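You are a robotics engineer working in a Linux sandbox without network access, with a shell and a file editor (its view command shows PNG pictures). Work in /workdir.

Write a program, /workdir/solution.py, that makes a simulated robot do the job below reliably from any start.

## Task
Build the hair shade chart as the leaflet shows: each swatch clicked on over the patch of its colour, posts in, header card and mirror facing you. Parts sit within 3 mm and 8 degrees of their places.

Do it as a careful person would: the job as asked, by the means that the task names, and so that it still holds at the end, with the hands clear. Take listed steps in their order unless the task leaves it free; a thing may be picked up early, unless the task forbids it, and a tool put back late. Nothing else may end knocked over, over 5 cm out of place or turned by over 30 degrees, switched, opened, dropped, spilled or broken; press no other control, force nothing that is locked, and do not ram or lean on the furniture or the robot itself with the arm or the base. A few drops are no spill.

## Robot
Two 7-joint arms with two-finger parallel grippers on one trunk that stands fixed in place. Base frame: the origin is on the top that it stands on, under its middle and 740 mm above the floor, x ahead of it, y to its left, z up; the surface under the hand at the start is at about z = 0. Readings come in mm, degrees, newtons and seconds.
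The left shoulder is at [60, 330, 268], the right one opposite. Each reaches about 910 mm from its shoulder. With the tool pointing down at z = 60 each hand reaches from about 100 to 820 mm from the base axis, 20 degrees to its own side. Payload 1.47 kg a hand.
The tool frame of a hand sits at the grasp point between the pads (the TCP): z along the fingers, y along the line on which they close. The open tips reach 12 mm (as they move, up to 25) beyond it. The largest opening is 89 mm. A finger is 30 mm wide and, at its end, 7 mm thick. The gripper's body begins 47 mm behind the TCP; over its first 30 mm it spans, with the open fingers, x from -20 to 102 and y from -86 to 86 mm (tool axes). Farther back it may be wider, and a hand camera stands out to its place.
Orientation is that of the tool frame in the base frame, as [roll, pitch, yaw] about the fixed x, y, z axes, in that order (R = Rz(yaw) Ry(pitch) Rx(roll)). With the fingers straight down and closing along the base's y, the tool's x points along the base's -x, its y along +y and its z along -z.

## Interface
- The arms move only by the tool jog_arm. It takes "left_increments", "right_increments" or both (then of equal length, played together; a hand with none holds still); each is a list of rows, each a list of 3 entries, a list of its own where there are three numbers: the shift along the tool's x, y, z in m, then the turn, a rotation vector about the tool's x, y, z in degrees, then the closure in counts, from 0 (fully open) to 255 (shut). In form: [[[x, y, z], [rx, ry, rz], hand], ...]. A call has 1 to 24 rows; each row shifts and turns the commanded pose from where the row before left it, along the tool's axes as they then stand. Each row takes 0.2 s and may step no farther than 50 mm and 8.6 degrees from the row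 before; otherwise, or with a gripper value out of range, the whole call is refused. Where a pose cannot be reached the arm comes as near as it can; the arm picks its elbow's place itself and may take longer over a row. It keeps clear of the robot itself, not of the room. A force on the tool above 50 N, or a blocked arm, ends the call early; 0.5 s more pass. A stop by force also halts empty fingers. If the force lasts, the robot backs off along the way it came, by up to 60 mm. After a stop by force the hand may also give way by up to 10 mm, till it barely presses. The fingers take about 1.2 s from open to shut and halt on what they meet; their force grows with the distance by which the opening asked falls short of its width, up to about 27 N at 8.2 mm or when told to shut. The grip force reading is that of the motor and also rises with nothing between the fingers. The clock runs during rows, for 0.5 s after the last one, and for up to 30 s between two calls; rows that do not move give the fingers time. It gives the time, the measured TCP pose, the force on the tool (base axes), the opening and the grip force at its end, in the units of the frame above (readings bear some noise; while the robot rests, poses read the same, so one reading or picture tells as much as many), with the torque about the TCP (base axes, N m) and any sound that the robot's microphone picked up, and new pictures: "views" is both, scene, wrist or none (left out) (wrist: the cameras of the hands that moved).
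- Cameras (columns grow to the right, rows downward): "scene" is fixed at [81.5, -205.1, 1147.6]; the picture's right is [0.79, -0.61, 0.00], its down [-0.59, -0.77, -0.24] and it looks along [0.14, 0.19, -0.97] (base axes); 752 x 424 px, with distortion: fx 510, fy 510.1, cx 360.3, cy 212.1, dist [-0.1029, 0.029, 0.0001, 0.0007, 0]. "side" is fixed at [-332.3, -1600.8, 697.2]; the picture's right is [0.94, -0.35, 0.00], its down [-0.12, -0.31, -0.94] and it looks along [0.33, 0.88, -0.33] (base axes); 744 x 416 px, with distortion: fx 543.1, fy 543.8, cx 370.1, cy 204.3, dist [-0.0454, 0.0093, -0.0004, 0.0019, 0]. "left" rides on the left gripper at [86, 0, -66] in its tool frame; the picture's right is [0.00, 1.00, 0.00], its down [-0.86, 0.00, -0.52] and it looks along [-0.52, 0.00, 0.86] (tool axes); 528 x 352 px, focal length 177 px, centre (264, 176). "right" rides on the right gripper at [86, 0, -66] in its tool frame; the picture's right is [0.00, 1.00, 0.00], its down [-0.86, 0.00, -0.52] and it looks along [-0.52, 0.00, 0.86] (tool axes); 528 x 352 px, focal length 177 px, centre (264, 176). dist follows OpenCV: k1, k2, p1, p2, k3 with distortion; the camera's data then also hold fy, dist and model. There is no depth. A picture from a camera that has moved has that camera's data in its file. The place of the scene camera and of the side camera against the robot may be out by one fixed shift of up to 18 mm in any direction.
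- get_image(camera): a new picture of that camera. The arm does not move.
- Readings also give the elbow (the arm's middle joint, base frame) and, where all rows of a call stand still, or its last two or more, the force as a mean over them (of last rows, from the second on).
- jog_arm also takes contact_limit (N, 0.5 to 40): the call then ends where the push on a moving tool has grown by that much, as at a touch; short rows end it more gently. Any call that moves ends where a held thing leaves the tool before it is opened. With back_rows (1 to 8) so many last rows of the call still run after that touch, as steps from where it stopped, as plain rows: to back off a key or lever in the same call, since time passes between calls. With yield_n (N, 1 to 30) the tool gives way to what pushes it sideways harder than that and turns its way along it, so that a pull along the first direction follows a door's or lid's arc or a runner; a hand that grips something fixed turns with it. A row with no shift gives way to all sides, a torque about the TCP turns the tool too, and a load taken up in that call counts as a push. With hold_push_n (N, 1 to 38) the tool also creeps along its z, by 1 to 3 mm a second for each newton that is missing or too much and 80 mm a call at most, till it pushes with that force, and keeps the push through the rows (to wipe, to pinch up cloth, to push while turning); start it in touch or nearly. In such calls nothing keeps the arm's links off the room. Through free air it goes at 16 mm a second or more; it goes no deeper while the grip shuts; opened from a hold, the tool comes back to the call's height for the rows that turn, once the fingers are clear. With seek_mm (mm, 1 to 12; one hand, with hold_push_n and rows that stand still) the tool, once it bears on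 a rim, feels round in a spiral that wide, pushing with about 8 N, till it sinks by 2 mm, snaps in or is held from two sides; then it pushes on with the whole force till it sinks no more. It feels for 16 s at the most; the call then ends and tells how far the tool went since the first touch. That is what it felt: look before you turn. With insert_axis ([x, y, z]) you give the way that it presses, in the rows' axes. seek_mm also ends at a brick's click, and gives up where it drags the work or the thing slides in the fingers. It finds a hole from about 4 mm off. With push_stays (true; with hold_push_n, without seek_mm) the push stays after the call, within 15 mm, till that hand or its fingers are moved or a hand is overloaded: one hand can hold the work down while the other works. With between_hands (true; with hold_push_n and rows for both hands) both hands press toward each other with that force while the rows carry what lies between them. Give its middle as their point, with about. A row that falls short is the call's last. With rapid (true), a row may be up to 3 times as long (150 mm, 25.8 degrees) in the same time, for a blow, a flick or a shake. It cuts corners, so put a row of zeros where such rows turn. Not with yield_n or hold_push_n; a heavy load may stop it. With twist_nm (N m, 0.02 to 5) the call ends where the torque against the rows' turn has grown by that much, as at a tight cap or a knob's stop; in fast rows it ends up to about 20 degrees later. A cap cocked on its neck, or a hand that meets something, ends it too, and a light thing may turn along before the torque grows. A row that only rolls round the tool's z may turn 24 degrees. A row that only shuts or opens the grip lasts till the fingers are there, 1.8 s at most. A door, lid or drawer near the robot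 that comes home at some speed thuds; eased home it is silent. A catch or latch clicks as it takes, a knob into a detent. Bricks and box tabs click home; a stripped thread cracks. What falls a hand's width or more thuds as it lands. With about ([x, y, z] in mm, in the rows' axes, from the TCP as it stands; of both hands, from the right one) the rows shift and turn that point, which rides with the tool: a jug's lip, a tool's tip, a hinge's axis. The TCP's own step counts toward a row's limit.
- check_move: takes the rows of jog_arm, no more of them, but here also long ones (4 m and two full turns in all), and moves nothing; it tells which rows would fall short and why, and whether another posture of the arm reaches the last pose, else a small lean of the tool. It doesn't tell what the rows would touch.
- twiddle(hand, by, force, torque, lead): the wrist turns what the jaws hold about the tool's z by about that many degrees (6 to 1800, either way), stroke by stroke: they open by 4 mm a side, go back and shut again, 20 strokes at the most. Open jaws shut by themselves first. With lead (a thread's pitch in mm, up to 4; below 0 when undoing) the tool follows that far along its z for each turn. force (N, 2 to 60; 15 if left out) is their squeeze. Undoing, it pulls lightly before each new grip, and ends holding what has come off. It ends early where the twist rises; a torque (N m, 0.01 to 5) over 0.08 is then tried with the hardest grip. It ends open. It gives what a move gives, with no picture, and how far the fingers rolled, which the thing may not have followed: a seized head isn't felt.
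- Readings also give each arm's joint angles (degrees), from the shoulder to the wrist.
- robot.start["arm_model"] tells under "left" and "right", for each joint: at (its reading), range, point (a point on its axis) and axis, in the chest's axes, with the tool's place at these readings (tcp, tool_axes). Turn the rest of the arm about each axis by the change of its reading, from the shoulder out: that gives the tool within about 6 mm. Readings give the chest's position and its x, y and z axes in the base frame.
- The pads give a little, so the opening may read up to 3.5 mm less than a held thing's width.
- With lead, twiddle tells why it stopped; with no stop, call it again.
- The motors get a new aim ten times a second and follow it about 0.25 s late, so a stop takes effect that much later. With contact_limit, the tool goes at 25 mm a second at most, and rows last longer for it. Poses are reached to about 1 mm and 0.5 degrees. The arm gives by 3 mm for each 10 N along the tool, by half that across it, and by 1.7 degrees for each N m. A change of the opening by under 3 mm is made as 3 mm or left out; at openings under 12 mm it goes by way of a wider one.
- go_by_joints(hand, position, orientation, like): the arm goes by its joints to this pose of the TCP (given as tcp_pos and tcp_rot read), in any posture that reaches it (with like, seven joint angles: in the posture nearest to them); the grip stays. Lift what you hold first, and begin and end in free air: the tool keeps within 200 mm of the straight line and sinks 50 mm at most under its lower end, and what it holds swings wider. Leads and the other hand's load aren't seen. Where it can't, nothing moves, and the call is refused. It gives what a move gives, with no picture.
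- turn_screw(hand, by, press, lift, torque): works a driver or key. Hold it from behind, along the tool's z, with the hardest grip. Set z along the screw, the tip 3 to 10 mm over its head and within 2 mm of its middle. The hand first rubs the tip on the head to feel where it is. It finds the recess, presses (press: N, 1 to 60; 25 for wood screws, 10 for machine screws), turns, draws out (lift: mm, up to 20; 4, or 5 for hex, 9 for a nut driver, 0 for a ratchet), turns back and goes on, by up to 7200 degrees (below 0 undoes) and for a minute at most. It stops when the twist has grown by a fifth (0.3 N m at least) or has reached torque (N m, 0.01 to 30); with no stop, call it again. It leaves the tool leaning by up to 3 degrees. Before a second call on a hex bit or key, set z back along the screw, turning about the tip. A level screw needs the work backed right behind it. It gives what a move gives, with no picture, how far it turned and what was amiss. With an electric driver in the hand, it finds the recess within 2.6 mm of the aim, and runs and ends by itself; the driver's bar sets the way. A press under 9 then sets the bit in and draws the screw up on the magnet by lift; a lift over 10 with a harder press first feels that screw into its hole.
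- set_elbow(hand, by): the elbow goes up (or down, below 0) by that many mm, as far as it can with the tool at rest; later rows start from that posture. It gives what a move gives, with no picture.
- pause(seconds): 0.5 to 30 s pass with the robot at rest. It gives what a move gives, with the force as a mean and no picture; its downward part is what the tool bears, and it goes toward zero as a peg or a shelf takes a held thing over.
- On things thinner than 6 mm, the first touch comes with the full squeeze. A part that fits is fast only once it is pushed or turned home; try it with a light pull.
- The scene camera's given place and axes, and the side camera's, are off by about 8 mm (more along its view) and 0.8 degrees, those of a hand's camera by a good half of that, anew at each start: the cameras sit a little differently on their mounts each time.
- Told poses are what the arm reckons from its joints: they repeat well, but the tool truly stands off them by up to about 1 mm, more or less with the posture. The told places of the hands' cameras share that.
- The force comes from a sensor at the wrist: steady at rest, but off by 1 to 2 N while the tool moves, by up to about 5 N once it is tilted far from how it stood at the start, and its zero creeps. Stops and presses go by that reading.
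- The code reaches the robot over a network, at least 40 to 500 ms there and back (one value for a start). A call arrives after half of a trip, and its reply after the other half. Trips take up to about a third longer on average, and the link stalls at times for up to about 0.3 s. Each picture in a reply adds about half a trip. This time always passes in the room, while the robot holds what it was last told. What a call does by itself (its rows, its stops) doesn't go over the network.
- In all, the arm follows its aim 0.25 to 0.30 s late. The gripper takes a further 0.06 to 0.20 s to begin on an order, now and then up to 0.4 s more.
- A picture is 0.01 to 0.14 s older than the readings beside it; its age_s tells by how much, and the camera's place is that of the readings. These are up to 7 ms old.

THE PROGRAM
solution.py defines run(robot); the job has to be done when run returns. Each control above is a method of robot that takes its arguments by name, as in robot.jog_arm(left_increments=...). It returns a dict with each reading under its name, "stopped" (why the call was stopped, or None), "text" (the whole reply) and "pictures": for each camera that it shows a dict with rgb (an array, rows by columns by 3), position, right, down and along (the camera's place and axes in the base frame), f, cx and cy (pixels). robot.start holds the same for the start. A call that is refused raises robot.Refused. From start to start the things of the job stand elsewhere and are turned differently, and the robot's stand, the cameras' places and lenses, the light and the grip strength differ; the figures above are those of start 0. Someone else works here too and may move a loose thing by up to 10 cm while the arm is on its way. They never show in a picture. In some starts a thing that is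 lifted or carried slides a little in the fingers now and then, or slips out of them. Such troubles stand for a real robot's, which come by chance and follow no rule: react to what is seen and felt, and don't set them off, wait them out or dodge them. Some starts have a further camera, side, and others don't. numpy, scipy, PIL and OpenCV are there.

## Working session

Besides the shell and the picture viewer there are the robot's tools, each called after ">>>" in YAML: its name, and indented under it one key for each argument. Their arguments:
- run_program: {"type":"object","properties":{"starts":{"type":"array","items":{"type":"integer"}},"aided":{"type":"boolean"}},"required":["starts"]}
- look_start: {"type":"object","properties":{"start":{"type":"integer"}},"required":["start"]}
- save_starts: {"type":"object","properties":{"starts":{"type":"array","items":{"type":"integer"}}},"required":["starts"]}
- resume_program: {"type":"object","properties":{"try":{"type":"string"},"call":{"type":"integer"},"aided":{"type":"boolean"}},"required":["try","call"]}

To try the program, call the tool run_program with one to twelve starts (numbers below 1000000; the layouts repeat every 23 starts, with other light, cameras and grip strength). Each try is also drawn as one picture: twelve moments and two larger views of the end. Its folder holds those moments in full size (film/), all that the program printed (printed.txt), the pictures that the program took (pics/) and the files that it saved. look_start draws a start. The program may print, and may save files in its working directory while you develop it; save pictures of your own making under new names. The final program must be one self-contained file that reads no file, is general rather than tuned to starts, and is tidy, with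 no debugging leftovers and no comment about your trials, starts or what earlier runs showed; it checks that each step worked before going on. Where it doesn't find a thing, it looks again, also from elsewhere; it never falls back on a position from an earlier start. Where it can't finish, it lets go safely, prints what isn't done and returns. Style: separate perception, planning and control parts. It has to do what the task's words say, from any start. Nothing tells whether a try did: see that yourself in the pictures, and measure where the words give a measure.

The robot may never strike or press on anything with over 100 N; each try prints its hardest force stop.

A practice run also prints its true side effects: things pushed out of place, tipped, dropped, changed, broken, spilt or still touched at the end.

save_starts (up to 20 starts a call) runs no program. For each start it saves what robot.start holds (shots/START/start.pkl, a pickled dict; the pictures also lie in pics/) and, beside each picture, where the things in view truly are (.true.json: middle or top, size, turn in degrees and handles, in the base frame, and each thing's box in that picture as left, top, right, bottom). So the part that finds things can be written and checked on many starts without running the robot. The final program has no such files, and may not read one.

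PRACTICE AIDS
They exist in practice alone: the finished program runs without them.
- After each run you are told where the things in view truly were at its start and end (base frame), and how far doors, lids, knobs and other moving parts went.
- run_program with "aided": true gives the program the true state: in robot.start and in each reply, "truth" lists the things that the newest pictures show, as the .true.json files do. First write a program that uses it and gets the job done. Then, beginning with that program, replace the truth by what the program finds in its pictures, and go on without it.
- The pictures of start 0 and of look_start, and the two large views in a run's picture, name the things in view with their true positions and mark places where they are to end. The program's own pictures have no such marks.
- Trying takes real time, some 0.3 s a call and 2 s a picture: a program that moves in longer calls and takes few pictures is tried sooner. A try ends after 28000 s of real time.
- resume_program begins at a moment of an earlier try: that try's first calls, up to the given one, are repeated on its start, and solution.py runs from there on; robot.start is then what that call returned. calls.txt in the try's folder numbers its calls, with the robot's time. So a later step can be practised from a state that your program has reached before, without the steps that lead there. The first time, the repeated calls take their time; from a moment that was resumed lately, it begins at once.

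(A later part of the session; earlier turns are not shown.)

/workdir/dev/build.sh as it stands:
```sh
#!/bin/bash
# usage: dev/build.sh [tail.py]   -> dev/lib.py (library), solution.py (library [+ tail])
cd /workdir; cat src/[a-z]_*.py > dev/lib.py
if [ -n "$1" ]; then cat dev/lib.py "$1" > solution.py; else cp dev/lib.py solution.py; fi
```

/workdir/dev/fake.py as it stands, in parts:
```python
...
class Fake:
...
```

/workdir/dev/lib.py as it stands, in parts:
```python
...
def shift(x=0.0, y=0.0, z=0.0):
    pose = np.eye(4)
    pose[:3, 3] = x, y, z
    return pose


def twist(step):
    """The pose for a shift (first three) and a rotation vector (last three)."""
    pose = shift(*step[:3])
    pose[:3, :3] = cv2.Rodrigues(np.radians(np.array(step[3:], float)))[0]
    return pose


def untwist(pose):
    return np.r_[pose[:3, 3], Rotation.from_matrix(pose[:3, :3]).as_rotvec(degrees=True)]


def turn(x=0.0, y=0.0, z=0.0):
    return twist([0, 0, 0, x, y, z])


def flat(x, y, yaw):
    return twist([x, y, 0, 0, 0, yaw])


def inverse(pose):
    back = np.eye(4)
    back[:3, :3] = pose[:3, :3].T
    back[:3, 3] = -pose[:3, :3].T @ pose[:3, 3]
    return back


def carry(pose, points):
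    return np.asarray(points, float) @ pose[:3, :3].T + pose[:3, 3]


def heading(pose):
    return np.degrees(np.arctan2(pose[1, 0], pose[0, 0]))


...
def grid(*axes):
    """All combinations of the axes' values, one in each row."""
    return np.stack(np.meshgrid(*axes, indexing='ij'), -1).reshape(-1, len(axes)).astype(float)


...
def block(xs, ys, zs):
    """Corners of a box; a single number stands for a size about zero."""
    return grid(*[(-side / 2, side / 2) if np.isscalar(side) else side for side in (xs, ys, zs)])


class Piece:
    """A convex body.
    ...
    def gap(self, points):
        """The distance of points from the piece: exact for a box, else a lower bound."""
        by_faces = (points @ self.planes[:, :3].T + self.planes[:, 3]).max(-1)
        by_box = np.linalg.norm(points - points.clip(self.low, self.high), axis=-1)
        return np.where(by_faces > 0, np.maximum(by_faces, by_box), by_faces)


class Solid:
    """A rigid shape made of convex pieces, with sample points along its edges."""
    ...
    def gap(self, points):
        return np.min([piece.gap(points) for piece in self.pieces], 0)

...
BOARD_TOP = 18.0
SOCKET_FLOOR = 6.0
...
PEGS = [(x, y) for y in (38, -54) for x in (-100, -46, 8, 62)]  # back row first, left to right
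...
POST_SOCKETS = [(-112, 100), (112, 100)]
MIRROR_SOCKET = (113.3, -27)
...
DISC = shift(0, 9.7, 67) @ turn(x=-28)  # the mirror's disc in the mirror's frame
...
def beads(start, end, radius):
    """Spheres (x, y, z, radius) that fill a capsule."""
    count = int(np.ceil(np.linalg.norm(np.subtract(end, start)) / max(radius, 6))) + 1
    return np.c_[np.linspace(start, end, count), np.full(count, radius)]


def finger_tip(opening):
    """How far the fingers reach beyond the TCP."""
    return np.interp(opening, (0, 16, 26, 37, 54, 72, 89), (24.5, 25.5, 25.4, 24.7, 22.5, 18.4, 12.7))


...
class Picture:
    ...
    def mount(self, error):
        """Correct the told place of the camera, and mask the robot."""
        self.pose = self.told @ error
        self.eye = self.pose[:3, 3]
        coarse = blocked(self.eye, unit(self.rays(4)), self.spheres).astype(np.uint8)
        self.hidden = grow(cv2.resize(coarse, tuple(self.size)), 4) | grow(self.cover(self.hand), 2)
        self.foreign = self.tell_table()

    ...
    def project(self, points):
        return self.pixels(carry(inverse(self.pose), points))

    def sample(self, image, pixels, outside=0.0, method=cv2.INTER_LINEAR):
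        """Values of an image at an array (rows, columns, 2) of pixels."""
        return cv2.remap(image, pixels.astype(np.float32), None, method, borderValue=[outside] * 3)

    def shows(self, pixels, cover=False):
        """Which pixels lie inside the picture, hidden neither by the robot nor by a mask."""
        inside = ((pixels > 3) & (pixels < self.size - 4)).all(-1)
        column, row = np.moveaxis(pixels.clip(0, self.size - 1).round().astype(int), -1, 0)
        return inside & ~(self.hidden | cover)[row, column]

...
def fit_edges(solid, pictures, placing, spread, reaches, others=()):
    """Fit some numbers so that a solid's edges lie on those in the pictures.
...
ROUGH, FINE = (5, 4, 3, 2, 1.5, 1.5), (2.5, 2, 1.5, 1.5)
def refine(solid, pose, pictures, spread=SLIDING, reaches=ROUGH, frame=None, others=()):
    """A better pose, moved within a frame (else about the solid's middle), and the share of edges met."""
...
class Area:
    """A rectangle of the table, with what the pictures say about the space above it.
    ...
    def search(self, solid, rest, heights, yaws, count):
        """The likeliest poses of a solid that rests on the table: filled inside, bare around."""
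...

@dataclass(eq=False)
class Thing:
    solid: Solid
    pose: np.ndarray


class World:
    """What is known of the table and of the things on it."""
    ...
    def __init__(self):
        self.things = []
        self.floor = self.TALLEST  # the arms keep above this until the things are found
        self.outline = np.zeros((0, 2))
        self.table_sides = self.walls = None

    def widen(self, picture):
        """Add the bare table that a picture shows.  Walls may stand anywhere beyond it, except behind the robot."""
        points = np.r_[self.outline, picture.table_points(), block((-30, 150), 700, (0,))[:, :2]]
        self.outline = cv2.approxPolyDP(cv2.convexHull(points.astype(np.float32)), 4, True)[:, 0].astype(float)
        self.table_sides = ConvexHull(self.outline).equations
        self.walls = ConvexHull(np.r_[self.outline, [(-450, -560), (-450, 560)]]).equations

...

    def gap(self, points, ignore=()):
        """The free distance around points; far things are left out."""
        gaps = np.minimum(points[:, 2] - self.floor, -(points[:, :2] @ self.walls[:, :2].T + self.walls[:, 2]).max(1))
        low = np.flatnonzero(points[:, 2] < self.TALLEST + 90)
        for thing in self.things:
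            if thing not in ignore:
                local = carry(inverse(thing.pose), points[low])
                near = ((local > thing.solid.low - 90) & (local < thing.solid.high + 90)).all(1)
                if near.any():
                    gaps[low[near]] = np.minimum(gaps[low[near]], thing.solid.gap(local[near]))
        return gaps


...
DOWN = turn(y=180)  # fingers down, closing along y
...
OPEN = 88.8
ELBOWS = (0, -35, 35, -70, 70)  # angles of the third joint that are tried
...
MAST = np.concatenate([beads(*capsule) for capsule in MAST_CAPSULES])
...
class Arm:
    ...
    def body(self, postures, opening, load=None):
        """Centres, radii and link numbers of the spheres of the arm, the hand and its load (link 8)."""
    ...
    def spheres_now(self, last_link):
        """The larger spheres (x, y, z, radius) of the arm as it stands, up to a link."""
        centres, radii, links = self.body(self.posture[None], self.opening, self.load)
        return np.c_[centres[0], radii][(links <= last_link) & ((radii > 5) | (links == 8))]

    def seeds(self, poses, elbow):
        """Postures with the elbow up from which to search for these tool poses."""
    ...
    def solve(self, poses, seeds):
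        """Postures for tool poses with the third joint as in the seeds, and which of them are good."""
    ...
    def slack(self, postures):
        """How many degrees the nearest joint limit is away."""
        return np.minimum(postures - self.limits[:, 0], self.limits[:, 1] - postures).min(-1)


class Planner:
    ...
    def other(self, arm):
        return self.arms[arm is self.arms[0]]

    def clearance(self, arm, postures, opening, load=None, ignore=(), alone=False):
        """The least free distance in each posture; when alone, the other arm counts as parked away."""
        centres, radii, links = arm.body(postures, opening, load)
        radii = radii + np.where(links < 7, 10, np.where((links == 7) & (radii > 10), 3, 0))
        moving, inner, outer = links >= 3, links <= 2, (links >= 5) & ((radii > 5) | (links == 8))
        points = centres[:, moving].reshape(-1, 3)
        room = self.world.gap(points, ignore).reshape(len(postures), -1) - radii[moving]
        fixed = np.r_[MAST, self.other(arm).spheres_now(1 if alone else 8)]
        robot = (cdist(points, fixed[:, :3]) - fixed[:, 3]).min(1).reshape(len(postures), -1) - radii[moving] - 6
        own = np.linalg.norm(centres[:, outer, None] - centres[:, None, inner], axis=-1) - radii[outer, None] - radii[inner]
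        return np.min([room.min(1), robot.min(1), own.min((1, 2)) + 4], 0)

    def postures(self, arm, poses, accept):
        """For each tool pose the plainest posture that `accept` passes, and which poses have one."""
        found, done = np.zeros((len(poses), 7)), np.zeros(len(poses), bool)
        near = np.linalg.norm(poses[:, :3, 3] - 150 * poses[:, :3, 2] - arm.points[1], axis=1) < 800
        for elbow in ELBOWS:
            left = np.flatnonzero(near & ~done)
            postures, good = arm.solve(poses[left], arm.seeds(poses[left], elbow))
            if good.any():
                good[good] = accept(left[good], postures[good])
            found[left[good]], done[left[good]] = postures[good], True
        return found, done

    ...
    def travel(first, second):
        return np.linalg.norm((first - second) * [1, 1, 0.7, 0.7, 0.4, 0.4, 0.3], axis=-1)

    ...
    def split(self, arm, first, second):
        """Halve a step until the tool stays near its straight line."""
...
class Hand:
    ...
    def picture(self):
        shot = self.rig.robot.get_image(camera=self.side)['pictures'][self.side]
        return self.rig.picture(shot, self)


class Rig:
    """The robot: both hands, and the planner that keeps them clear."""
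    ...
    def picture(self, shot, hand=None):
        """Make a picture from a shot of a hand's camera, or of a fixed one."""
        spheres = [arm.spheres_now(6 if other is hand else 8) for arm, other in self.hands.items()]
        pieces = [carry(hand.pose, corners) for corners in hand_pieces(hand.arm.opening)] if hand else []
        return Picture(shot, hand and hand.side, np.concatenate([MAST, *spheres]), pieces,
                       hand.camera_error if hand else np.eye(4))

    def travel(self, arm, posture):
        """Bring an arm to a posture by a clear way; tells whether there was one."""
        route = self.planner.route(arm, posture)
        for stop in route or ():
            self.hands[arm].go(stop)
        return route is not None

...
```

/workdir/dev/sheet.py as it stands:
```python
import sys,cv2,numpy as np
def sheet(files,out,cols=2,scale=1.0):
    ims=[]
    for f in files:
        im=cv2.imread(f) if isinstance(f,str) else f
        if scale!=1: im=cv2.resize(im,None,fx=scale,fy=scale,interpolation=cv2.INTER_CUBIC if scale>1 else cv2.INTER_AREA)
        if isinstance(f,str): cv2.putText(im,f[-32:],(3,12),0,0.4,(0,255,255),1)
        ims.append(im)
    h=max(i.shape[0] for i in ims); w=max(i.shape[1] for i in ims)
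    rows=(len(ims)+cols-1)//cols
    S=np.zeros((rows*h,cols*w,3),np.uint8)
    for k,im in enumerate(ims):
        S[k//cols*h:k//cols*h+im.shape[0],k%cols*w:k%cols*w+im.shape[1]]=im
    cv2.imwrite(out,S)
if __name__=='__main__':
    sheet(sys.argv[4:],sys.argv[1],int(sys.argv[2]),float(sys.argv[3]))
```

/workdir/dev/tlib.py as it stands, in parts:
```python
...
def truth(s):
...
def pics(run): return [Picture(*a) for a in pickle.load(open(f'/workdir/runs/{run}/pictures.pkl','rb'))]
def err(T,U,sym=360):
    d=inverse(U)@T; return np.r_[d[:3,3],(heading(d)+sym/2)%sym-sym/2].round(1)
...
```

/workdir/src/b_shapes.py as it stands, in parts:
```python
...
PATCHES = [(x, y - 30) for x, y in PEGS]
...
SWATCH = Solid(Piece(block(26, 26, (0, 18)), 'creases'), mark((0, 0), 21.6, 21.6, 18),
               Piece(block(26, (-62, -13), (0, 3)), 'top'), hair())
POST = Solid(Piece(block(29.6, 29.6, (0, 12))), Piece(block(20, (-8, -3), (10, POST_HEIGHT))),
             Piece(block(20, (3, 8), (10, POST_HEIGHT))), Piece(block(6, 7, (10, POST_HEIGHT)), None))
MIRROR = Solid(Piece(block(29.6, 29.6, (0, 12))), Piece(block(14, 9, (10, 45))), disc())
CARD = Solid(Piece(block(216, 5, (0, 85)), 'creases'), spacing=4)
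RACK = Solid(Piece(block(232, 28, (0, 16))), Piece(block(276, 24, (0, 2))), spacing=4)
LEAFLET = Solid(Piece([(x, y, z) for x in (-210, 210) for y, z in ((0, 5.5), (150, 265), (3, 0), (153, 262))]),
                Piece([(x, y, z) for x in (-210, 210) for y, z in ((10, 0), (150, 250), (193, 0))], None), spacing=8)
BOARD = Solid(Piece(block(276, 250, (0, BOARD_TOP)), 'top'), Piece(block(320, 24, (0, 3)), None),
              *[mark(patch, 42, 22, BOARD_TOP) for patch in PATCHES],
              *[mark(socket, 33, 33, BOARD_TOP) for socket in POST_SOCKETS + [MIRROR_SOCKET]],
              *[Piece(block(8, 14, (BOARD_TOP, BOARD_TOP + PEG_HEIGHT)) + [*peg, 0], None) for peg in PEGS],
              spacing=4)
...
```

```bash
cd /workdir; cat > dev/t2.py <<'E'
from tlib import *
def calibrate(board, pictures, reaches):
    numbers, met = fit_edges(BOARD, pictures, lambda n, p: inverse(p.told @ twist(n[:6])) @ board @ flat(*n[6:]), [4,4,4,.5,.5,.5,8,8,3], reaches)
    return met, twist(numbers[:6]), board @ flat(*numbers[6:])
def prepare(run):
    P=pics(run); w=World()
    for p in P: w.widen(p)
    P=[p for p in P if p.side]
    a=Area(w,P,[],w.outline.min(0),w.outline.max(0),8)
    sc,pose=a.search(BOARD,np.eye(4),[10],np.arange(0,180,5),1)[0]
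    bs=[]
    for side in ('left','right'):
        own=[p for p in P if p.side==side]
        met,e,b=max((calibrate(refine(BOARD,pose@turn(z=f),P,reaches=(8,6,4,3))[0],own,ROUGH) for f in (0,180)),key=lambda r:r[0])
        for p in own: p.mount(e)
        bs.append(b)
    w.things.append(Thing(BOARD,bs[0]@twist(untwist(inverse(bs[0])@bs[1])/2)))
    return w,P
if __name__=='__main__':
  for s in (0,2,11,12):
    w,P=prepare(f'011_start{s}'); T=truth(s)
    t=time.time()
    for solid,cell,heights,flips,name in ((LEAFLET,8,[20,100],(0,180),'leaflet'),(RACK,5,[8],(0,),'card')):
        a=Area(w,P,w.things,w.outline.min(0),w.outline.max(0),cell)
        sc,pose=a.search(solid,np.eye(4),heights,np.arange(0,360 if solid is LEAFLET else 180,5),1)[0]
        c=shift(*carry(pose,solid.middle))
        res=[refine(solid,c@turn(z=f)@inverse(c)@pose,P,(20,20,0,0,0,8),(10,8,6,4,3,2,1.5)) for f in flips]
        pose,met=max(res,key=lambda r:r[1]); w.things.append(Thing(solid,pose))
        print(s,name,round(sc,2),[round(r[1],2) for r in res],err(pose,dict(T)[name],360 if solid is LEAFLET else 180))
    rack=w.things[-1].pose
    res=[refine(CARD,rack@shift(z=4)@turn(x=l),P,(4,1,0,5,0,1),frame=rack@shift(z=4)) for l in (-7,0,7)]
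    print([(untwist(inverse(rack)@r[0]).round(1),round(r[1],2)) for r in res])
    w.things.append(Thing(CARD,max(res,key=lambda r:r[1])[0]))
    print(time.time()-t)
    a=Area(w,P,w.things,w.outline.min(0),w.outline.max(0),3)
    for solid,heights,yaws,n,name in ((SWATCH,[8],np.arange(0,360,10),12,'sw'),(POST,[30,60,90],np.arange(0,180,30),4,'post'),(MIRROR,[6,55,70,85],np.arange(0,360,20),4,'mirror')):
        for sc,pose in a.search(solid,np.eye(4),heights,yaws,n):
            c=shift(*carry(pose,solid.middle))
            flips={'sw':(0,180),'post':(0,45,90,135),'mirror':(0,180)}[name]
            res=[refine(solid,c@turn(z=f)@inverse(c)@pose,P,(6,6,0,0,0,15),(3,2.5,2,1.5,1.5),others=w.things) for f in flips]
            pose,met=max(res,key=lambda r:r[1])
            nm,U=min(T,key=lambda t:np.linalg.norm(t[1][:2,3]-pose[:2,3]))
            print('  ',name,round(sc,2),[round(float(r[1]),2) for r in res],nm,err(pose,U,180 if name=='post' else 360))
    print(time.time()-t)
E
python3 dev/t2.py
```

```text
0 leaflet 0.73 [np.float64(0.96), np.float64(0.28)] [-0.2 -1.4  0.  -0.3]
0 card 0.95 [np.float64(0.77)] [ 0.3 -1.  -4.   0. ]
[(array([-0. , -0.3,  4. , -3.6, -0. ,  0.1]), np.float64(0.51)), (array([-0.2,  0.7,  4. ,  0.4, -0. , -0. ]), np.float64(0.75)), (array([-0.6,  3.5,  4. ,  5.6, -0. , -0. ]), np.float64(0.6))]
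0.9393723011016846
   sw 0.95 [0.77, 0.55] pink [-0.3 -0.2  0.  -0. ]
   sw 0.95 [0.75, 0.51] gold [ 0.4  0.7  0.  -0.1]
   sw 0.94 [0.78, 0.5] purple [ 0.8  0.3  0.  -1.2]
   sw 0.94 [0.85, 0.44] orange [ 0.8 -0.6  0.   1. ]
   sw 0.91 [0.82, 0.55] red [-1.2 -0.   0.  -0.5]
   sw 0.91 [0.79, 0.45] brown [ 0.9 -0.1  0.   0.4]
   sw 0.9 [0.8, 0.51] silver [-1.2 -0.8  0.  -0.3]
   sw 0.89 [0.76, 0.53] black [-0.1 -1.5  0.   0. ]
   sw 0.76 [0.49, 0.44] black [ -1.  -27.5   0.  174. ]
   sw 0.76 [0.49, 0.37] gold [  0.4 -25.5   0.  180. ]
   sw 0.74 [0.48, 0.41] orange [   0.6  -27.     0.  -178.7]
   sw 0.73 [0.5, 0.38] pink [  -0.4  -26.2    0.  -176.8]
   post 0.93 [0.83, 0.51, 0.75, 0.83] post [-0.9 -0.5  0.   1.2]
   post 0.93 [0.84, 0.53, 0.73, 0.54] post [ 0.6 -1.3  0.   0.1]
   post 0.64 [0.26, 0.24, 0.23, 0.24] mirror [ 0.7 16.9  0.  -6.9]
   post 0.6 [0.25, 0.21, 0.22, 0.21] carton [-65.7 -70.4   0.  -23.5]
   mirror 0.78 [0.9, 0.31] mirror [-0.6  0.2  0.   0.6]
   mirror 0.64 [0.59, 0.61] post [-1.2 -0.9  0.  91.9]
   mirror 0.6 [0.32, 0.49] post [  1.9  -1.7   0.  -11. ]
   mirror 0.51 [0.32, 0.26] carton [-53.3 -36.8   0.  135.6]
5.600488185882568
2 leaflet 0.79 [np.float64(0.96), np.float64(0.26)] [ 0.8 -0.   0.  -0.1]
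2 card 0.88 [np.float64(0.87)] [ 1.3  2.4 -4.  -0.3]
[(array([-0.6, -4.8,  4. , -6.9, -0. ,  0.1]), np.float64(0.64)), (array([-0.1, -4.8,  4. , -3.5, -0. ,  0.1]), np.float64(0.77)), (array([ 0.8, -4.8,  4. , -0.2,  0. ,  0.1]), np.float64(0.61))]
1.0463013648986816
   sw 0.95 [0.81, 0.49] orange [ 0.  -1.1  0.  -1.1]
   sw 0.93 [0.81, 0.46] red [-0.4 -1.4  0.  -0.8]
   sw 0.93 [0.74, 0.48] brown [ 1.  -1.6  0.  -1.3]
   sw 0.92 [0.8, 0.46] purple [ 0.  -0.2  0.  -0.1]
   sw 0.92 [0.72, 0.49] gold [-2.6 -0.6  0.  -0.5]
   sw 0.91 [0.79, 0.48] silver [-0.1 -1.6  0.  -0.3]
   sw 0.91 [0.77, 0.58] pink [ 1.8 -1.5  0.  -0.2]
   sw 0.9 [0.76, 0.55] black [ 1.4 -2.3  0.  -1.1]
   sw 0.76 [0.55, 0.44] pink [   1.8  -27.8    0.  -176.2]
   sw 0.76 [0.5, 0.4] orange [   0.8  -26.9    0.  -178.6]
   sw 0.72 [0.56, 0.45] black [  0.6 -28.4   0.  178.6]
   sw 0.72 [0.45, 0.39] silver [ -3.  -27.9   0.  177.7]
   post 0.94 [0.88, 0.48, 0.83, 0.52] post [-0.5 -2.7  0.  -0.1]
   post 0.92 [0.87, 0.73, 0.74, 0.87] post [-0.5  0.6  0.   5.5]
   post 0.61 [0.35, 0.35, 0.33, 0.39] mirror [ -5.7  16.8   0.  -40.6]
   post 0.6 [0.4, 0.32, 0.38, 0.33] gold [-1.8  1.9  0.  68.2]
   mirror 0.72 [0.84, 0.45] mirror [ 1.1 -2.   0.   1.1]
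   mirror 0.59 [0.43, 0.39] post [ 0.1 -2.7  0.  35.1]
   mirror 0.59 [0.59, 0.59] post [-0.4 -2.8  0.  -0.4]
   mirror 0.54 [0.44, 0.32] pink [  2.9 -45.2   0.  -84.1]
6.46065092086792
11 leaflet 0.87 [np.float64(0.78), np.float64(0.31)] [-0.6 -1.4  0.   0.1]
11 card 0.94 [np.float64(0.71)] [-0.3  1.4 -4.  -0.3]
[(array([-1.2, -2.2,  4. , -3.2, -0. ,  0.4]), np.float64(0.78)), (array([-1.2, -2.2,  4. , -3.2,  0. ,  0.4]), np.float64(0.78)), (array([-1.6, -2.1,  4. ,  0.4,  0. ,  0.8]), np.float64(0.68))]
0.8773303031921387
   sw 0.94 [0.8, 0.65] pink [ 0.7 -1.2  0.  -0.1]
   sw 0.92 [0.84, 0.64] gold [-0.7 -0.6  0.  -0. ]
   sw 0.92 [0.81, 0.57] purple [-0.4 -0.4  0.   0.5]
   sw 0.91 [0.82, 0.49] orange [-0.1 -0.2  0.   0.5]
   sw 0.91 [0.76, 0.61] silver [0.  1.5 0.  0.3]
   sw 0.91 [0.86, 0.5] red [ 0.  -1.   0.   0.3]
   sw 0.89 [0.79, 0.62] black [-0.3 -1.6  0.  -0.6]
   sw 0.88 [0.75, 0.43] brown [ 1.5 -1.1  0.  -0.7]
   sw 0.76 [0.61, 0.53] gold [ -1.4 -26.6   0.  179.5]
   sw 0.75 [0.62, 0.53] pink [   0.3  -26.6    0.  -179.7]
   sw 0.73 [0.55, 0.45] purple [   0.4  -25.9    0.  -179.3]
   sw 0.72 [0.56, 0.43] black [ -1.4 -27.4   0.  178.8]
   post 0.89 [0.84, 0.77, 0.79, 0.84] post [-0.8 -1.   0.   1.1]
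   post 0.89 [0.78, 0.6, 0.81, 0.56] post [-0.5 -0.5  0.   2.1]
   post 0.63 [0.39, 0.38, 0.36, 0.41] mirror [-2.5 17.6  0.  12.2]
   post 0.6 [0.41, 0.47, 0.47, 0.44] post [-2.7 29.7  0.   5.7]
   mirror 0.81 [0.86, 0.45] mirror [ 1.   0.1  0.  -1.3]
   mirror 0.62 [0.62, 0.66] post [ -0.   -0.2   0.  -87.9]
   mirror 0.6 [0.58, 0.57] post [ 0.2 -3.2  0.   0.2]
   mirror 0.55 [0.53, 0.44] black [ -1.9 -44.8   0.  -94.7]
4.823954820632935
12 leaflet 0.75 [np.float64(0.82), np.float64(0.23)] [ 0.  -0.8  0.   0.1]
12 card 0.94 [np.float64(0.8)] [-0.4  0.7 -4.  -0.3]
[(array([-0.4, -0.1,  4. , -0.2, -0. ,  0.1]), np.float64(0.84)), (array([-0.4, -0. ,  4. , -0.2, -0. ,  0.1]), np.float64(0.84)), (array([-1.1, -0.4,  4. ,  0.3,  0.1,  1.1]), np.float64(0.68))]
0.8917481899261475
   sw 0.95 [0.83, 0.6] pink [0.1 0.1 0.  0.8]
   sw 0.94 [0.85, 0.63] gold [-0.1 -0.1  0.   0.1]
   sw 0.93 [0.88, 0.53] brown [-0.  -0.4  0.  -0.1]
   sw 0.93 [0.83, 0.54] purple [ 0.6 -0.5  0.  -0.1]
   sw 0.91 [0.91, 0.58] orange [ 0.6 -0.2  0.  -0.5]
   sw 0.91 [0.84, 0.56] black [-0.2 -0.   0.   0.1]
   sw 0.91 [0.88, 0.54] red [ 0.8 -0.2  0.  -0.1]
   sw 0.85 [0.8, 0.49] silver [-0.3  0.6  0.   0.1]
   sw 0.74 [0.53, 0.45] purple [   1.3  -27.1    0.  -177.6]
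   sw 0.72 [0.56, 0.4] orange [  0.3 -26.6   0.  176.1]
   sw 0.72 [0.56, 0.39] pink [   1.5  -26.3    0.  -178.6]
   sw 0.72 [0.62, 0.48] gold [   0.2  -26.1    0.  -179.1]
   post 0.93 [0.97, 0.96, 0.81, 0.8] post [ 0.6  0.5  0.  -0.9]
   post 0.93 [0.85, 0.55, 0.92, 0.54] post [-0.1 -0.9  0.   0.8]
   post 0.71 [0.35, 0.4, 0.33, 0.37] mirror [ -1.5  15.3   0.  -86.8]
   post 0.63 [0.39, 0.39, 0.38, 0.39] black [  7.9 -11.1   0.  -10.2]
   mirror 0.77 [0.95, 0.42] mirror [-0.4  0.5  0.  -1.2]
   mirror 0.63 [0.44, 0.61] post [ -0.3  -0.8   0.  -89.8]
   mirror 0.61 [0.68, 0.63] post [  0.8   0.7   0.  179.2]
   mirror 0.55 [0.55, 0.36] black [ -0.9  -0.6   0.  -90.5]
5.0685133934021
```

```bash
cd /workdir; cat > dev/t3.py <<'E'
from t2 import *
names='black brown gold silver purple red orange pink'.split()
def colour_of(points, pictures, things=()):
    looks=[]
    for p in pictures:
        px=p.project(points)
        if p.shows(px).all() and np.linalg.norm(p.eye-points.mean(0))<650:
            looks.append(np.median(p.sample(p.look,px[None])[0],0)-p.table)
    return np.array(looks)
LAB=grid(np.linspace(-9,9,7),np.linspace(-9,9,7),[18]); LAB=LAB[np.abs(LAB[:,1])>5]
HAIR=grid([-4,0,4],np.linspace(-44,-22,6),[12])
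PAT=grid(np.linspace(-18,18,13),np.linspace(-8,8,5),[18]); PAT=PAT[np.abs(PAT[:,0])>13]
for s in (0,2,11,12):
    w,P=prepare(f'011_start{s}'); T=dict(truth(s)); b=w.things[0].pose
    for n,pa in zip(names,PATCHES):
        pose,met=refine(SWATCH,T[n],P)
        r=[colour_of(carry(b,PAT+[*pa,0]),P),colour_of(carry(pose,LAB),P),colour_of(carry(pose,HAIR),P)]
        print(s,f'{n:7}',*[f'{len(x)} {np.median(x,0)} {x.std(0).max():.2f}|' for x in r])
E
cd dev; python3 t3.py
```

```text
0 black   9 [-0.35  0.17 -0.01] 0.25| 7 [-0.25  0.13  0.05] 0.15| 7 [-1.08  0.11  0.09] 0.16|
0 brown   10 [-0.24  0.26 -0.05] 0.38| 7 [-0.18  0.23 -0.02] 0.33| 5 [-0.87  0.39 -0.12] 0.11|
0 gold    8 [ 0.14  0.3  -0.3 ] 0.27| 10 [ 0.17  0.27 -0.25] 0.18| 10 [-0.21  0.32 -0.48] 0.12|
0 silver  8 [0.25 0.13 0.1 ] 0.23| 5 [0.39 0.12 0.11] 0.06| 6 [-0.01  0.11  0.12] 0.14|
0 purple  7 [-0.08  0.29  0.21] 0.18| 9 [-0.16  0.23  0.2 ] 0.24| 10 [-0.6   0.46  0.51] 0.12|
0 red     9 [-0.11  0.48  0.01] 0.17| 3 [-0.09  0.47  0.06] 0.11| 5 [-0.83  1.16  0.09] 0.17|
0 orange  10 [-0.02  0.52 -0.15] 0.15| 8 [ 0.17  0.48 -0.09] 0.17| 8 [-0.46  0.74 -0.44] 0.16|
0 pink    6 [0.16 0.46 0.15] 0.12| 7 [0.3  0.4  0.16] 0.11| 8 [-0.09  0.51  0.21] 0.12|
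2 black   9 [-0.26  0.16  0.  ] 0.30| 5 [-0.22  0.13  0.04] 0.17| 6 [-1.26  0.12  0.06] 0.14|
2 brown   9 [-0.15  0.25 -0.02] 0.24| 6 [-0.23  0.23  0.  ] 0.30| 6 [-0.77  0.41 -0.11] 0.11|
2 gold    9 [ 0.15  0.28 -0.25] 0.11| 4 [ 0.35  0.26 -0.2 ] 0.10| 3 [-0.06  0.33 -0.53] 0.02|
2 silver  11 [0.25 0.13 0.1 ] 0.12| 5 [0.24 0.12 0.11] 0.22| 6 [-0.13  0.11  0.12] 0.14|
2 purple  9 [-0.12  0.26  0.2 ] 0.27| 7 [-0.02  0.25  0.22] 0.17| 7 [-0.67  0.52  0.55] 0.14|
2 red     8 [-0.23  0.58  0.02] 0.29| 5 [-0.18  0.48  0.05] 0.26| 5 [-0.84  1.09  0.09] 0.10|
2 orange  7 [ 0.    0.5  -0.12] 0.20| 6 [ 0.03  0.46 -0.07] 0.14| 7 [-0.48  0.76 -0.45] 0.14|
2 pink    8 [0.24 0.44 0.15] 0.10| 6 [0.26 0.4  0.15] 0.15| 6 [-0.03  0.5   0.21] 0.11|
11 black   9 [-0.33  0.18 -0.  ] 0.33| 5 [-0.4   0.14  0.04] 0.38| 5 [-1.3   0.13  0.08] 0.13|
11 brown   5 [-0.34  0.33 -0.13] 0.22| 2 [-0.48  0.21 -0.01] 0.04| 4 [-0.91  0.29 -0.06] 0.19|
11 gold    6 [ 0.15  0.29 -0.35] 0.13| 5 [ 0.11  0.27 -0.26] 0.07| 5 [-0.31  0.33 -0.53] 0.19|
11 silver  7 [0.21 0.13 0.1 ] 0.13| 6 [0.24 0.12 0.1 ] 0.21| 5 [-0.04  0.11  0.11] 0.07|
11 purple  10 [-0.08  0.31  0.24] 0.25| 6 [-0.11  0.3   0.28] 0.19| 6 [-0.64  0.5   0.55] 0.15|
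11 red     8 [-0.06  0.56  0.02] 0.27| 3 [-0.1   0.45  0.05] 0.08| 3 [-1.    1.08  0.07] 0.10|
11 orange  6 [ 0.06  0.55 -0.17] 0.16| 4 [ 0.12  0.47 -0.09] 0.08| 5 [-0.54  0.73 -0.41] 0.16|
11 pink    8 [0.24 0.45 0.16] 0.17| 7 [0.25 0.41 0.16] 0.13| 6 [-0.01  0.5   0.21] 0.08|
12 black   5 [-0.52  0.17  0.02] 0.29| 4 [-0.34  0.12  0.07] 0.23| 6 [-1.25  0.11  0.09] 0.10|
12 brown   7 [-0.41  0.3  -0.06] 0.19| 7 [-0.11  0.23 -0.01] 0.17| 7 [-0.91  0.4  -0.15] 0.17|
12 gold    6 [ 0.08  0.3  -0.35] 0.14| 10 [ 0.25  0.28 -0.25] 0.11| 9 [-0.13  0.33 -0.49] 0.11|
12 silver  6 [0.24 0.13 0.1 ] 0.16| 4 [-0.14  0.11  0.1 ] 0.33| 4 [-0.48  0.11  0.1 ] 0.03|
12 purple  7 [-0.17  0.39  0.34] 0.39| 7 [-0.16  0.28  0.25] 0.12| 6 [-0.62  0.52  0.6 ] 0.09|
12 red     7 [-0.22  0.59  0.02] 0.46| 4 [-0.21  0.59  0.04] 0.21| 4 [-0.84  1.12  0.09] 0.10|
12 orange  7 [-0.22  0.56 -0.2 ] 0.40| 5 [-0.1   0.5  -0.12] 0.26| 5 [-0.57  0.75 -0.56] 0.14|
12 pink    6 [0.21 0.48 0.16] 0.26| 6 [0.3  0.43 0.16] 0.08| 6 [-0.03  0.51  0.21] 0.08|
```

```bash
cd /workdir; python3 - <<'E'
s=open('src/d_world.py').read()
s=s.replace('''@dataclass(eq=False)
class Thing:
    solid: Solid
    pose: np.ndarray
''','''@dataclass(eq=False)
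class Thing:
    name: str
    solid: Solid
    pose: np.ndarray
    colour: np.ndarray = None
''')
s=s.replace('''    def gap(self, points, ignore=()):
        """The free distance around points; far things are left out."""
        gaps = np.minimum(points[:, 2] - self.floor, -(points[:, :2] @ self.walls[:, :2].T + self.walls[:, 2]).max(1))
''','''    def gap(self, points, ignore=()):
        """The free distance around points.  Far things are left out, and the table if the board is."""
        gaps = -(points[:, :2] @ self.walls[:, :2].T + self.walls[:, 2]).max(1)
        if self.board not in ignore:
            gaps = np.minimum(gaps, points[:, 2] - self.floor)
''')
s=s.replace('''        self.things = []
''','''        self.things, self.board = [], None
''')
open('src/d_world.py','w').write(s)
s=open('src/f_planner.py').read()
old=s[s.index("    def clearance("):s.index("    def postures(")]
new='''    def clearance(self, arm, postures, opening, load=None, touched=(), alone=False):
        """The least free distance in each posture.

        The fingers and the load may come near the touched things.  When alone,
        the other arm counts as parked away.
        """
        centres, radii, links = arm.body(postures, opening, load)
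        fine = (links == 8) | (radii < 6)
        radii = radii + np.where(links < 7, 10, np.where(fine, 0, 3))
        moving, inner, outer = links >= 3, links <= 2, links >= 5
        gaps = [self.world.gap(centres[:, chosen].reshape(-1, 3), ignore).reshape(len(postures), -1) - radii[chosen]
                for chosen, ignore in ((fine, touched), (moving & ~fine, ()))]
        fixed = np.r_[MAST, self.other(arm).spheres_now(1 if alone else 8)]
        to_fixed = (cdist(centres[:, moving].reshape(-1, 3), fixed[:, :3]) - fixed[:, 3]).min(1)
        gaps.append(to_fixed.reshape(len(postures), -1) - radii[moving] - np.where(fine[moving], 0, 6))
        to_own = np.linalg.norm(centres[:, outer, None] - centres[:, None, inner], axis=-1) - radii[inner]
        gaps.append(to_own.min(2) - radii[outer] + 8)
        return np.concatenate(gaps, 1).min(1)

'''
s=s.replace(old,new)
open('src/f_planner.py','w').write(s)
E
cat > src/g_grips.py <<'E'


# ---- gripping and carrying parts --------------------------------------------

class Grip:
    """A pinch on a part: at the origin of a frame, along its y, with the hand leaning about that line."""

    def __init__(self, frame, width, lean, cost):
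        self.tool = frame @ turn(y=lean) @ DOWN @ shift(z=10 - finger_tip(width))
        self.width, self.way_out = width, frame[:3, 2]
        self.cost = cost + (lean / 12) ** 2
        self.opening = min(max(width + 15, 32), OPEN)  # on the way in
        self.release = max(width + 8, 16)

    def hover(self, pose, rise=None):
        """The tool backed away from the part; by default until it is above all small things."""
        tip = carry(pose @ self.tool, (0, 0, finger_tip(self.width)))
        way_out = pose[:3, :3] @ self.way_out
        return shift(*way_out * (max(60, (122 - tip[2]) / way_out[2]) if rise is None else rise)) @ pose @ self.tool


def grips(frame, width, leans, cost=0.0):
    """Pinches with the camera on either side."""
    return [Grip(frame @ turn(z=yaw), width, lean, cost) for yaw in (0, 180) for lean in leans]


def swatch_grips(lean):
    """The head is held by its sides, with the fingertips 3 mm above its underside."""
    height = 3 + 15 * abs(np.sin(np.radians(lean))) + 10 * np.cos(np.radians(lean))
    return grips(shift(z=height) @ turn(z=90), 26, [lean])


LEANS = (0, 15, -15, 28, -28, 40, -40, 52)
GRIPS = {
    SWATCH: [grip for lean in LEANS for grip in swatch_grips(lean)],
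    POST: grips(shift(z=72), 16, LEANS) + grips(shift(z=72) @ turn(z=90), 20, LEANS, cost=1),
    MIRROR: grips(shift(*DISC[:3, 3]) @ turn(z=90), 58, LEANS) + grips(DISC @ shift(z=10), 8, LEANS, cost=6),
    CARD: [grip for along in (0, -40, 40) for grip in grips(shift(along, 0, 66), 5, LEANS[:5], cost=abs(along) / 5)]}
FILLINGS = {
    SWATCH: np.r_[beads((0, 0, 9), (0, -50, 9), 15)],
    POST: np.r_[beads((0, 0, 30), (0, 0, 96), 13), [(x, y, 6, 9) for x, y in grid((-8, 8), (-8, 8))]],
    MIRROR: np.r_[[(*DISC[:3, 3], 30), (0, 0, 28, 12)], [(x, y, 6, 9) for x, y in grid((-8, 8), (-8, 8))]],
    CARD: np.concatenate([beads((-102, 0, z), (102, 0, z), 8) for z in (6, 42, 79)])}
LIFT = 55.0  # how high above its place a part is carried


def load_of(solid, held):
    """Spheres in the tool frame that fill a part which sits in the hand with a pose."""
    return np.c_[carry(held, FILLINGS[solid][:, :3]), FILLINGS[solid][:, 3]]


@dataclass
class Reach:
    """The postures from a hand's hovering over a part down to its grip, and what they cost."""
    cost: float
    postures: np.ndarray


@dataclass
class Transfer:
    cost: float
    arm: Arm
    grip: Grip
    goal: np.ndarray
    pick: Reach
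    place: Reach


def reach(planner, arm, grip, part, pose, opening):
    """The best way for a hand to come down on a part at a pose, and to lift it; None if there is none."""
    top, bottom = grip.hover(pose), grip.hover(pose, 0)
    tools = np.array([shift(*share * (top - bottom)[:3, 3]) @ bottom for share in (1, 0.7, 0.45, 0.2, 0)]
                     + [shift(z=share * LIFT) @ bottom for share in (0.5, 1)])
    touched, load, best = (part, planner.world.board), load_of(part.solid, inverse(grip.tool)), None
    for elbow in ELBOWS:
        if best and best.cost <= abs(elbow) / 12:
            break
        postures, good = arm.solve(tools, arm.seeds(tools, elbow))
        if good.all() and np.ptp(postures, axis=0).max() < 60:
            clear = min(planner.clearance(arm, postures[:5], opening, None, touched, alone=True).min(),
                        planner.clearance(arm, postures[5:], grip.width, load, touched, alone=True).min() + 5)
            cost = abs(elbow) / 12 + 2 * max(0, 9 - clear) + 0.5 * max(0, 25 - arm.slack(postures).min())
            if clear > 0 and (not best or cost < best.cost):
                best = Reach(cost, postures)
    return best


def plan_transfer(planner, part, goals, bias=lambda arm, grip: 0.0):
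    """The cheapest arm and grip that bring a part to one of some goal poses; None if there is none."""
    options = [(grip.cost + bias(arm, grip) + np.linalg.norm(part.pose[:3, 3] - arm.foot) / 400, arm, grip)
               for arm in planner.arms for grip in GRIPS[part.solid]]
    best = None
    for cost, arm, grip in sorted(options, key=lambda option: option[0]):
        if best and best.cost <= cost:
            break
        pick = reach(planner, arm, grip, part, part.pose, grip.opening)
        for goal in goals if pick else ():
            place = reach(planner, arm, grip, part, goal, grip.release)
            if place:
                total = cost + pick.cost + place.cost + planner.travel(pick.postures[0], place.postures[0]) / 100
                if not best or total < best.cost:
                    best = Transfer(total, arm, grip, goal, pick, place)
    return best
E
dev/build.sh; cat > dev/t_plan.py <<'E'
from tlib import *
import lib
from fake import Fake
names='black brown gold silver purple red orange pink'.split()
def setup(s):
    f=Fake(s,lib); w=World(); rig=Rig(f,w)
    P=[rig.picture(f.start['pictures']['scene'])]+[rig.picture(f.start['pictures'][h.side],h) for h in rig.hands.values()]
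    for p in P: w.widen(p)
    T=truth(s); D=dict(T)
    for n,pose in T:
        solid={'post':POST,'mirror':MIRROR,'card':CARD,'leaflet':LEAFLET,'carton':Solid(Piece(block(150,120,(0,90))))}.get(n,SWATCH)
        w.things.append(Thing(n,solid,pose))
    w.things.append(Thing('rack',RACK,D['card']@shift(z=-4)))
    a=Area(w,P,w.things,w.outline.min(0),w.outline.max(0),8)
    yaw=-135 if s in (2,5) else -90
    sc,b=a.search(BOARD,np.eye(4),[10],[yaw],1)[0]
    w.board=Thing('board',BOARD,b); w.things.append(w.board); w.floor=0
    return f,w,rig
if __name__=='__main__':
  for s in map(int,sys.argv[1:]) if sys.argv[1:] else range(23):
    f,w,rig=setup(s); b=w.board.pose; t=time.time()
    by=lambda n:[t for t in w.things if t.name==n]
    jobs=[(by(n)[0],[b@shift(*p,BOARD_TOP)]) for n,p in zip(names,PEGS) if by(n)]
    jobs+=[(t,[b@shift(*p,SOCKET_FLOOR)@turn(z=a) for a in (0,180)]) for t,p in zip(by('post'),POST_SOCKETS)]
    jobs+=[(by('card')[0],[b@shift(0,100,30)]),(by('mirror')[0],[b@shift(*MIRROR_SOCKET,SOCKET_FLOOR)])]
    out=[]
    for part,goals in jobs:
        tr=plan_transfer(rig.planner,part,goals)
        if tr is None: out.append(f'{part.name}:NONE{part.pose[:2,3].round()}/{heading(part.pose):.0f}')
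        elif tr.cost>12: out.append(f'{part.name}:{tr.arm.side[0]}{tr.cost:.0f}(g{tr.grip.cost:.0f} p{tr.pick.cost:.0f} q{tr.place.cost:.0f})')
        part.pose=goals[0]
    print(s,b[:2,3].round(),len(jobs),' '.join(out),f'{time.time()-t:.1f}s')
E
cd /workdir; python3 dev/t_plan.py
```

```text
0 [335.   4.] 12 card:NONE[465. 310.]/-90 3.8s
1 [362.  -8.] 12 card:NONE[465. 310.]/-90 3.7s
2 [378. 175.] 12 card:NONE[689. 315.]/-135 3.8s
3 [279.  -3.] 12 brown:NONE[162. 447.]/-7 pink:r20(g5 p8 q5) card:NONE[415. 310.]/-90 4.4s
4 [320.  87.] 12 orange:l13(g5 p0 q5) card:NONE[465. 410.]/-90 3.7s
5 [373. 178.] 12 red:l25(g2 p15 q7) orange:NONE[210. 472.]/95 post:l13(g6 p1 q2) card:NONE[689. 315.]/-135 5.3s
6 [343. -13.] 12 silver:NONE[160. 360.]/12 card:NONE[465. 310.]/-90 3.4s
7 [290.   8.] 12 brown:l14(g2 p11 q0) gold:NONE[ 539. -520.]/-122 pink:r13(g2 p9 q0) card:NONE[415. 310.]/-90 4.6s
8 [334.  84.] 12 red:r14(g11 p0 q0) pink:NONE[ 187. -335.]/85 card:NONE[465. 410.]/-90 3.9s
9 [279. 145.] 12 card:NONE[415. 460.]/-90 3.9s
10 [342.  43.] 12 purple:l15(g2 p10 q0) orange:NONE[428. 469.]/7 card:NONE[465. 360.]/-90 4.3s
11 [346. 189.] 12 brown:NONE[ 82. 434.]/171 card:NONE[465. 510.]/-90 4.4s
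12 [291. 142.] 12 black:NONE[ 11. -94.]/22 brown:NONE[209. 373.]/133 silver:l28(g11 p15 q0) card:NONE[415. 460.]/-90 4.9s
13 [337.  90.] 11 card:NONE[465. 410.]/-90 3.4s
14 [337.  85.] 12 card:NONE[465. 410.]/-90 3.4s
15 [338.  87.] 12 silver:NONE[409. 418.]/-13 card:NONE[465. 410.]/-90 3.7s
16 [337.  -9.] 12 card:NONE[465. 310.]/-90 3.5s
17 [329.  -7.] 12 purple:l17(g5 p3 q6) card:NONE[465. 310.]/-90 3.9s
18 [332.  96.] 12 card:NONE[465. 410.]/-90 mirror:r16(g11 p3 q0) 3.8s
19 [346. -15.] 12 card:NONE[465. 310.]/-90 3.5s
20 [245.  -8.] 12 purple:l22(g2 p9 q10) card:NONE[365. 310.]/-90 4.3s
21 [341.  88.] 12 card:NONE[465. 410.]/-90 3.2s
22 [294. 143.] 12 black:r14(g2 p10 q0) card:NONE[415. 460.]/-90 4.2s
```

```bash
cd /workdir; cat > dev/t_plan2.py <<'E'
from t_plan import *
cases=[(3,'brown'),(5,'orange'),(6,'silver'),(7,'gold'),(8,'pink'),(10,'orange'),(11,'brown'),(12,'black'),(12,'brown'),(15,'silver')]
ims=[]
for s,n in cases:
    f,w,rig=setup(s); pl=rig.planner; part=[t for t in w.things if t.name==n][0]
    res=[]
    for arm in pl.arms:
        for gi,g in enumerate(GRIPS[SWATCH]):
            top,bottom=g.hover(part.pose),g.hover(part.pose,0)
            tools=np.array([shift(*share*(top-bottom)[:3,3])@bottom for share in (1,.7,.45,.2,0)])
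            for e in ELBOWS:
                q,good=arm.solve(tools,arm.seeds(tools,e))
                if good.all():
                    c=pl.clearance(arm,q,g.opening,None,(part,w.board),alone=True)
                    res.append((c.min(),arm,gi,e,q,c))
    res.sort(key=lambda r:-r[0])
    print(s,n,part.pose[:2,3].round(),round(heading(part.pose)),len(res))
    for c,arm,gi,e,q,cc in res[:2]:
        g=GRIPS[SWATCH][gi]; k=cc.argmin(); C,R,L=arm.body(q[k:k+1],g.opening); C=C[0]
        per={t.name:(t.solid.gap(carry(inverse(t.pose),C))-R)[L>=3].min() for t in w.things if t is not part}
        per['mast']=(cdist(C,MAST[:,:3])-MAST[:,3]-R[:,None])[L>=3].min(); o=pl.other(arm).spheres_now(1); per['other']=(cdist(C,o[:,:3])-o[:,3]-R[:,None])[L>=3].min()
        per['own']=(cdist(C[L>=5],C[L<=2])-R[L<=2]-R[L>=5,None]).min(); per['wall']=(-(C[:,:2]@w.walls[:,:2].T+w.walls[:,2]).max(1)-R)[L>=3].min()
        print('   ',arm.side,'lean',LEANS[gi//2],gi%2,'elbow',e,cc.round(1),{k:round(float(v),1) for k,v in per.items() if v<14},'slack',arm.slack(q).min().round())
E
python3 dev/t_plan2.py
```

```text
3 brown [162. 447.] -7 33
    left lean 28 0 elbow -35 [-2.4 -2.5 -2.6 -2.7 -2.8] {'wall': 7.2} slack 13.0
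    left lean -28 1 elbow -35 [-2.5 -2.6 -2.7 -2.8 -2.9] {'wall': 7.1} slack 13.0
5 orange [210. 472.] 95 17
    left lean 15 1 elbow 35 [65.6 54.7 47.6 42.4 25.6] {} slack 11.0
    left lean -15 0 elbow 35 [65.5 54.7 47.5 42.4 25.6] {} slack 11.0
6 silver [160. 360.] 12 38
    right lean 52 1 elbow 0 [-9.6 -9.1 -6.8 -9.4 -8.3] {'other': -0.6} slack 38.0
    right lean 52 1 elbow -35 [-9.6 -9.1 -6.8 -9.4 -8.3] {'other': -0.6} slack 49.0
7 gold [ 539. -520.] -122 57
    right lean 52 1 elbow -70 [23.4  3.7 -3.6 -3.6 -3.6] {'carton': -3.6} slack 26.0
    right lean 52 1 elbow -35 [23.4  3.7 -3.6 -3.6 -3.6] {'carton': -3.6} slack 17.0
8 pink [ 187. -335.] 85 58
    left lean -15 0 elbow 0 [25.7 31.1 32.4 31.1 25.6] {} slack 50.0
    left lean -15 0 elbow -35 [25.7 31.1 32.4 31.1 25.6] {} slack 48.0
10 orange [428. 469.] 7 78
    left lean 28 0 elbow -35 [31.6  6.9  2.9  2.9 -4.4] {'card': 2.9, 'red': 5.8, 'rack': -4.4} slack 24.0
    left lean -28 1 elbow -35 [31.6  6.9  2.9  2.9 -4.4] {'card': 2.9, 'red': 5.8, 'rack': -4.4} slack 49.0
11 brown [ 82. 434.] 171 33
    left lean -40 0 elbow -35 [38.  38.6 36.   9.9 -8.5] {'red': -5.5} slack 16.0
    left lean -40 0 elbow 35 [38.  38.6 36.   9.9 -8.5] {'red': -5.5} slack 16.0
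12 black [ 11. -94.] 22 68
    left lean -15 0 elbow 0 [40.4 34.  29.7 26.2 24.6] {} slack 57.0
    left lean -15 0 elbow 35 [40.4 34.  29.7 26.2 24.6] {} slack 57.0
12 brown [209. 373.] 133 40
    left lean 28 1 elbow -35 [38.4 41.9 42.1 41.2 25.3] {} slack 12.0
    left lean -28 0 elbow -35 [76.  76.2 71.9 45.3 25.3] {} slack 13.0
15 silver [409. 418.] -13 93
    right lean 52 1 elbow 35 [ 35.6  25.3   5.4 -10.  -10. ] {'card': -7.0} slack 41.0
    left lean 52 1 elbow -70 [ 35.6  25.3   5.4 -10.  -10. ] {'card': -7.0} slack 27.0
```

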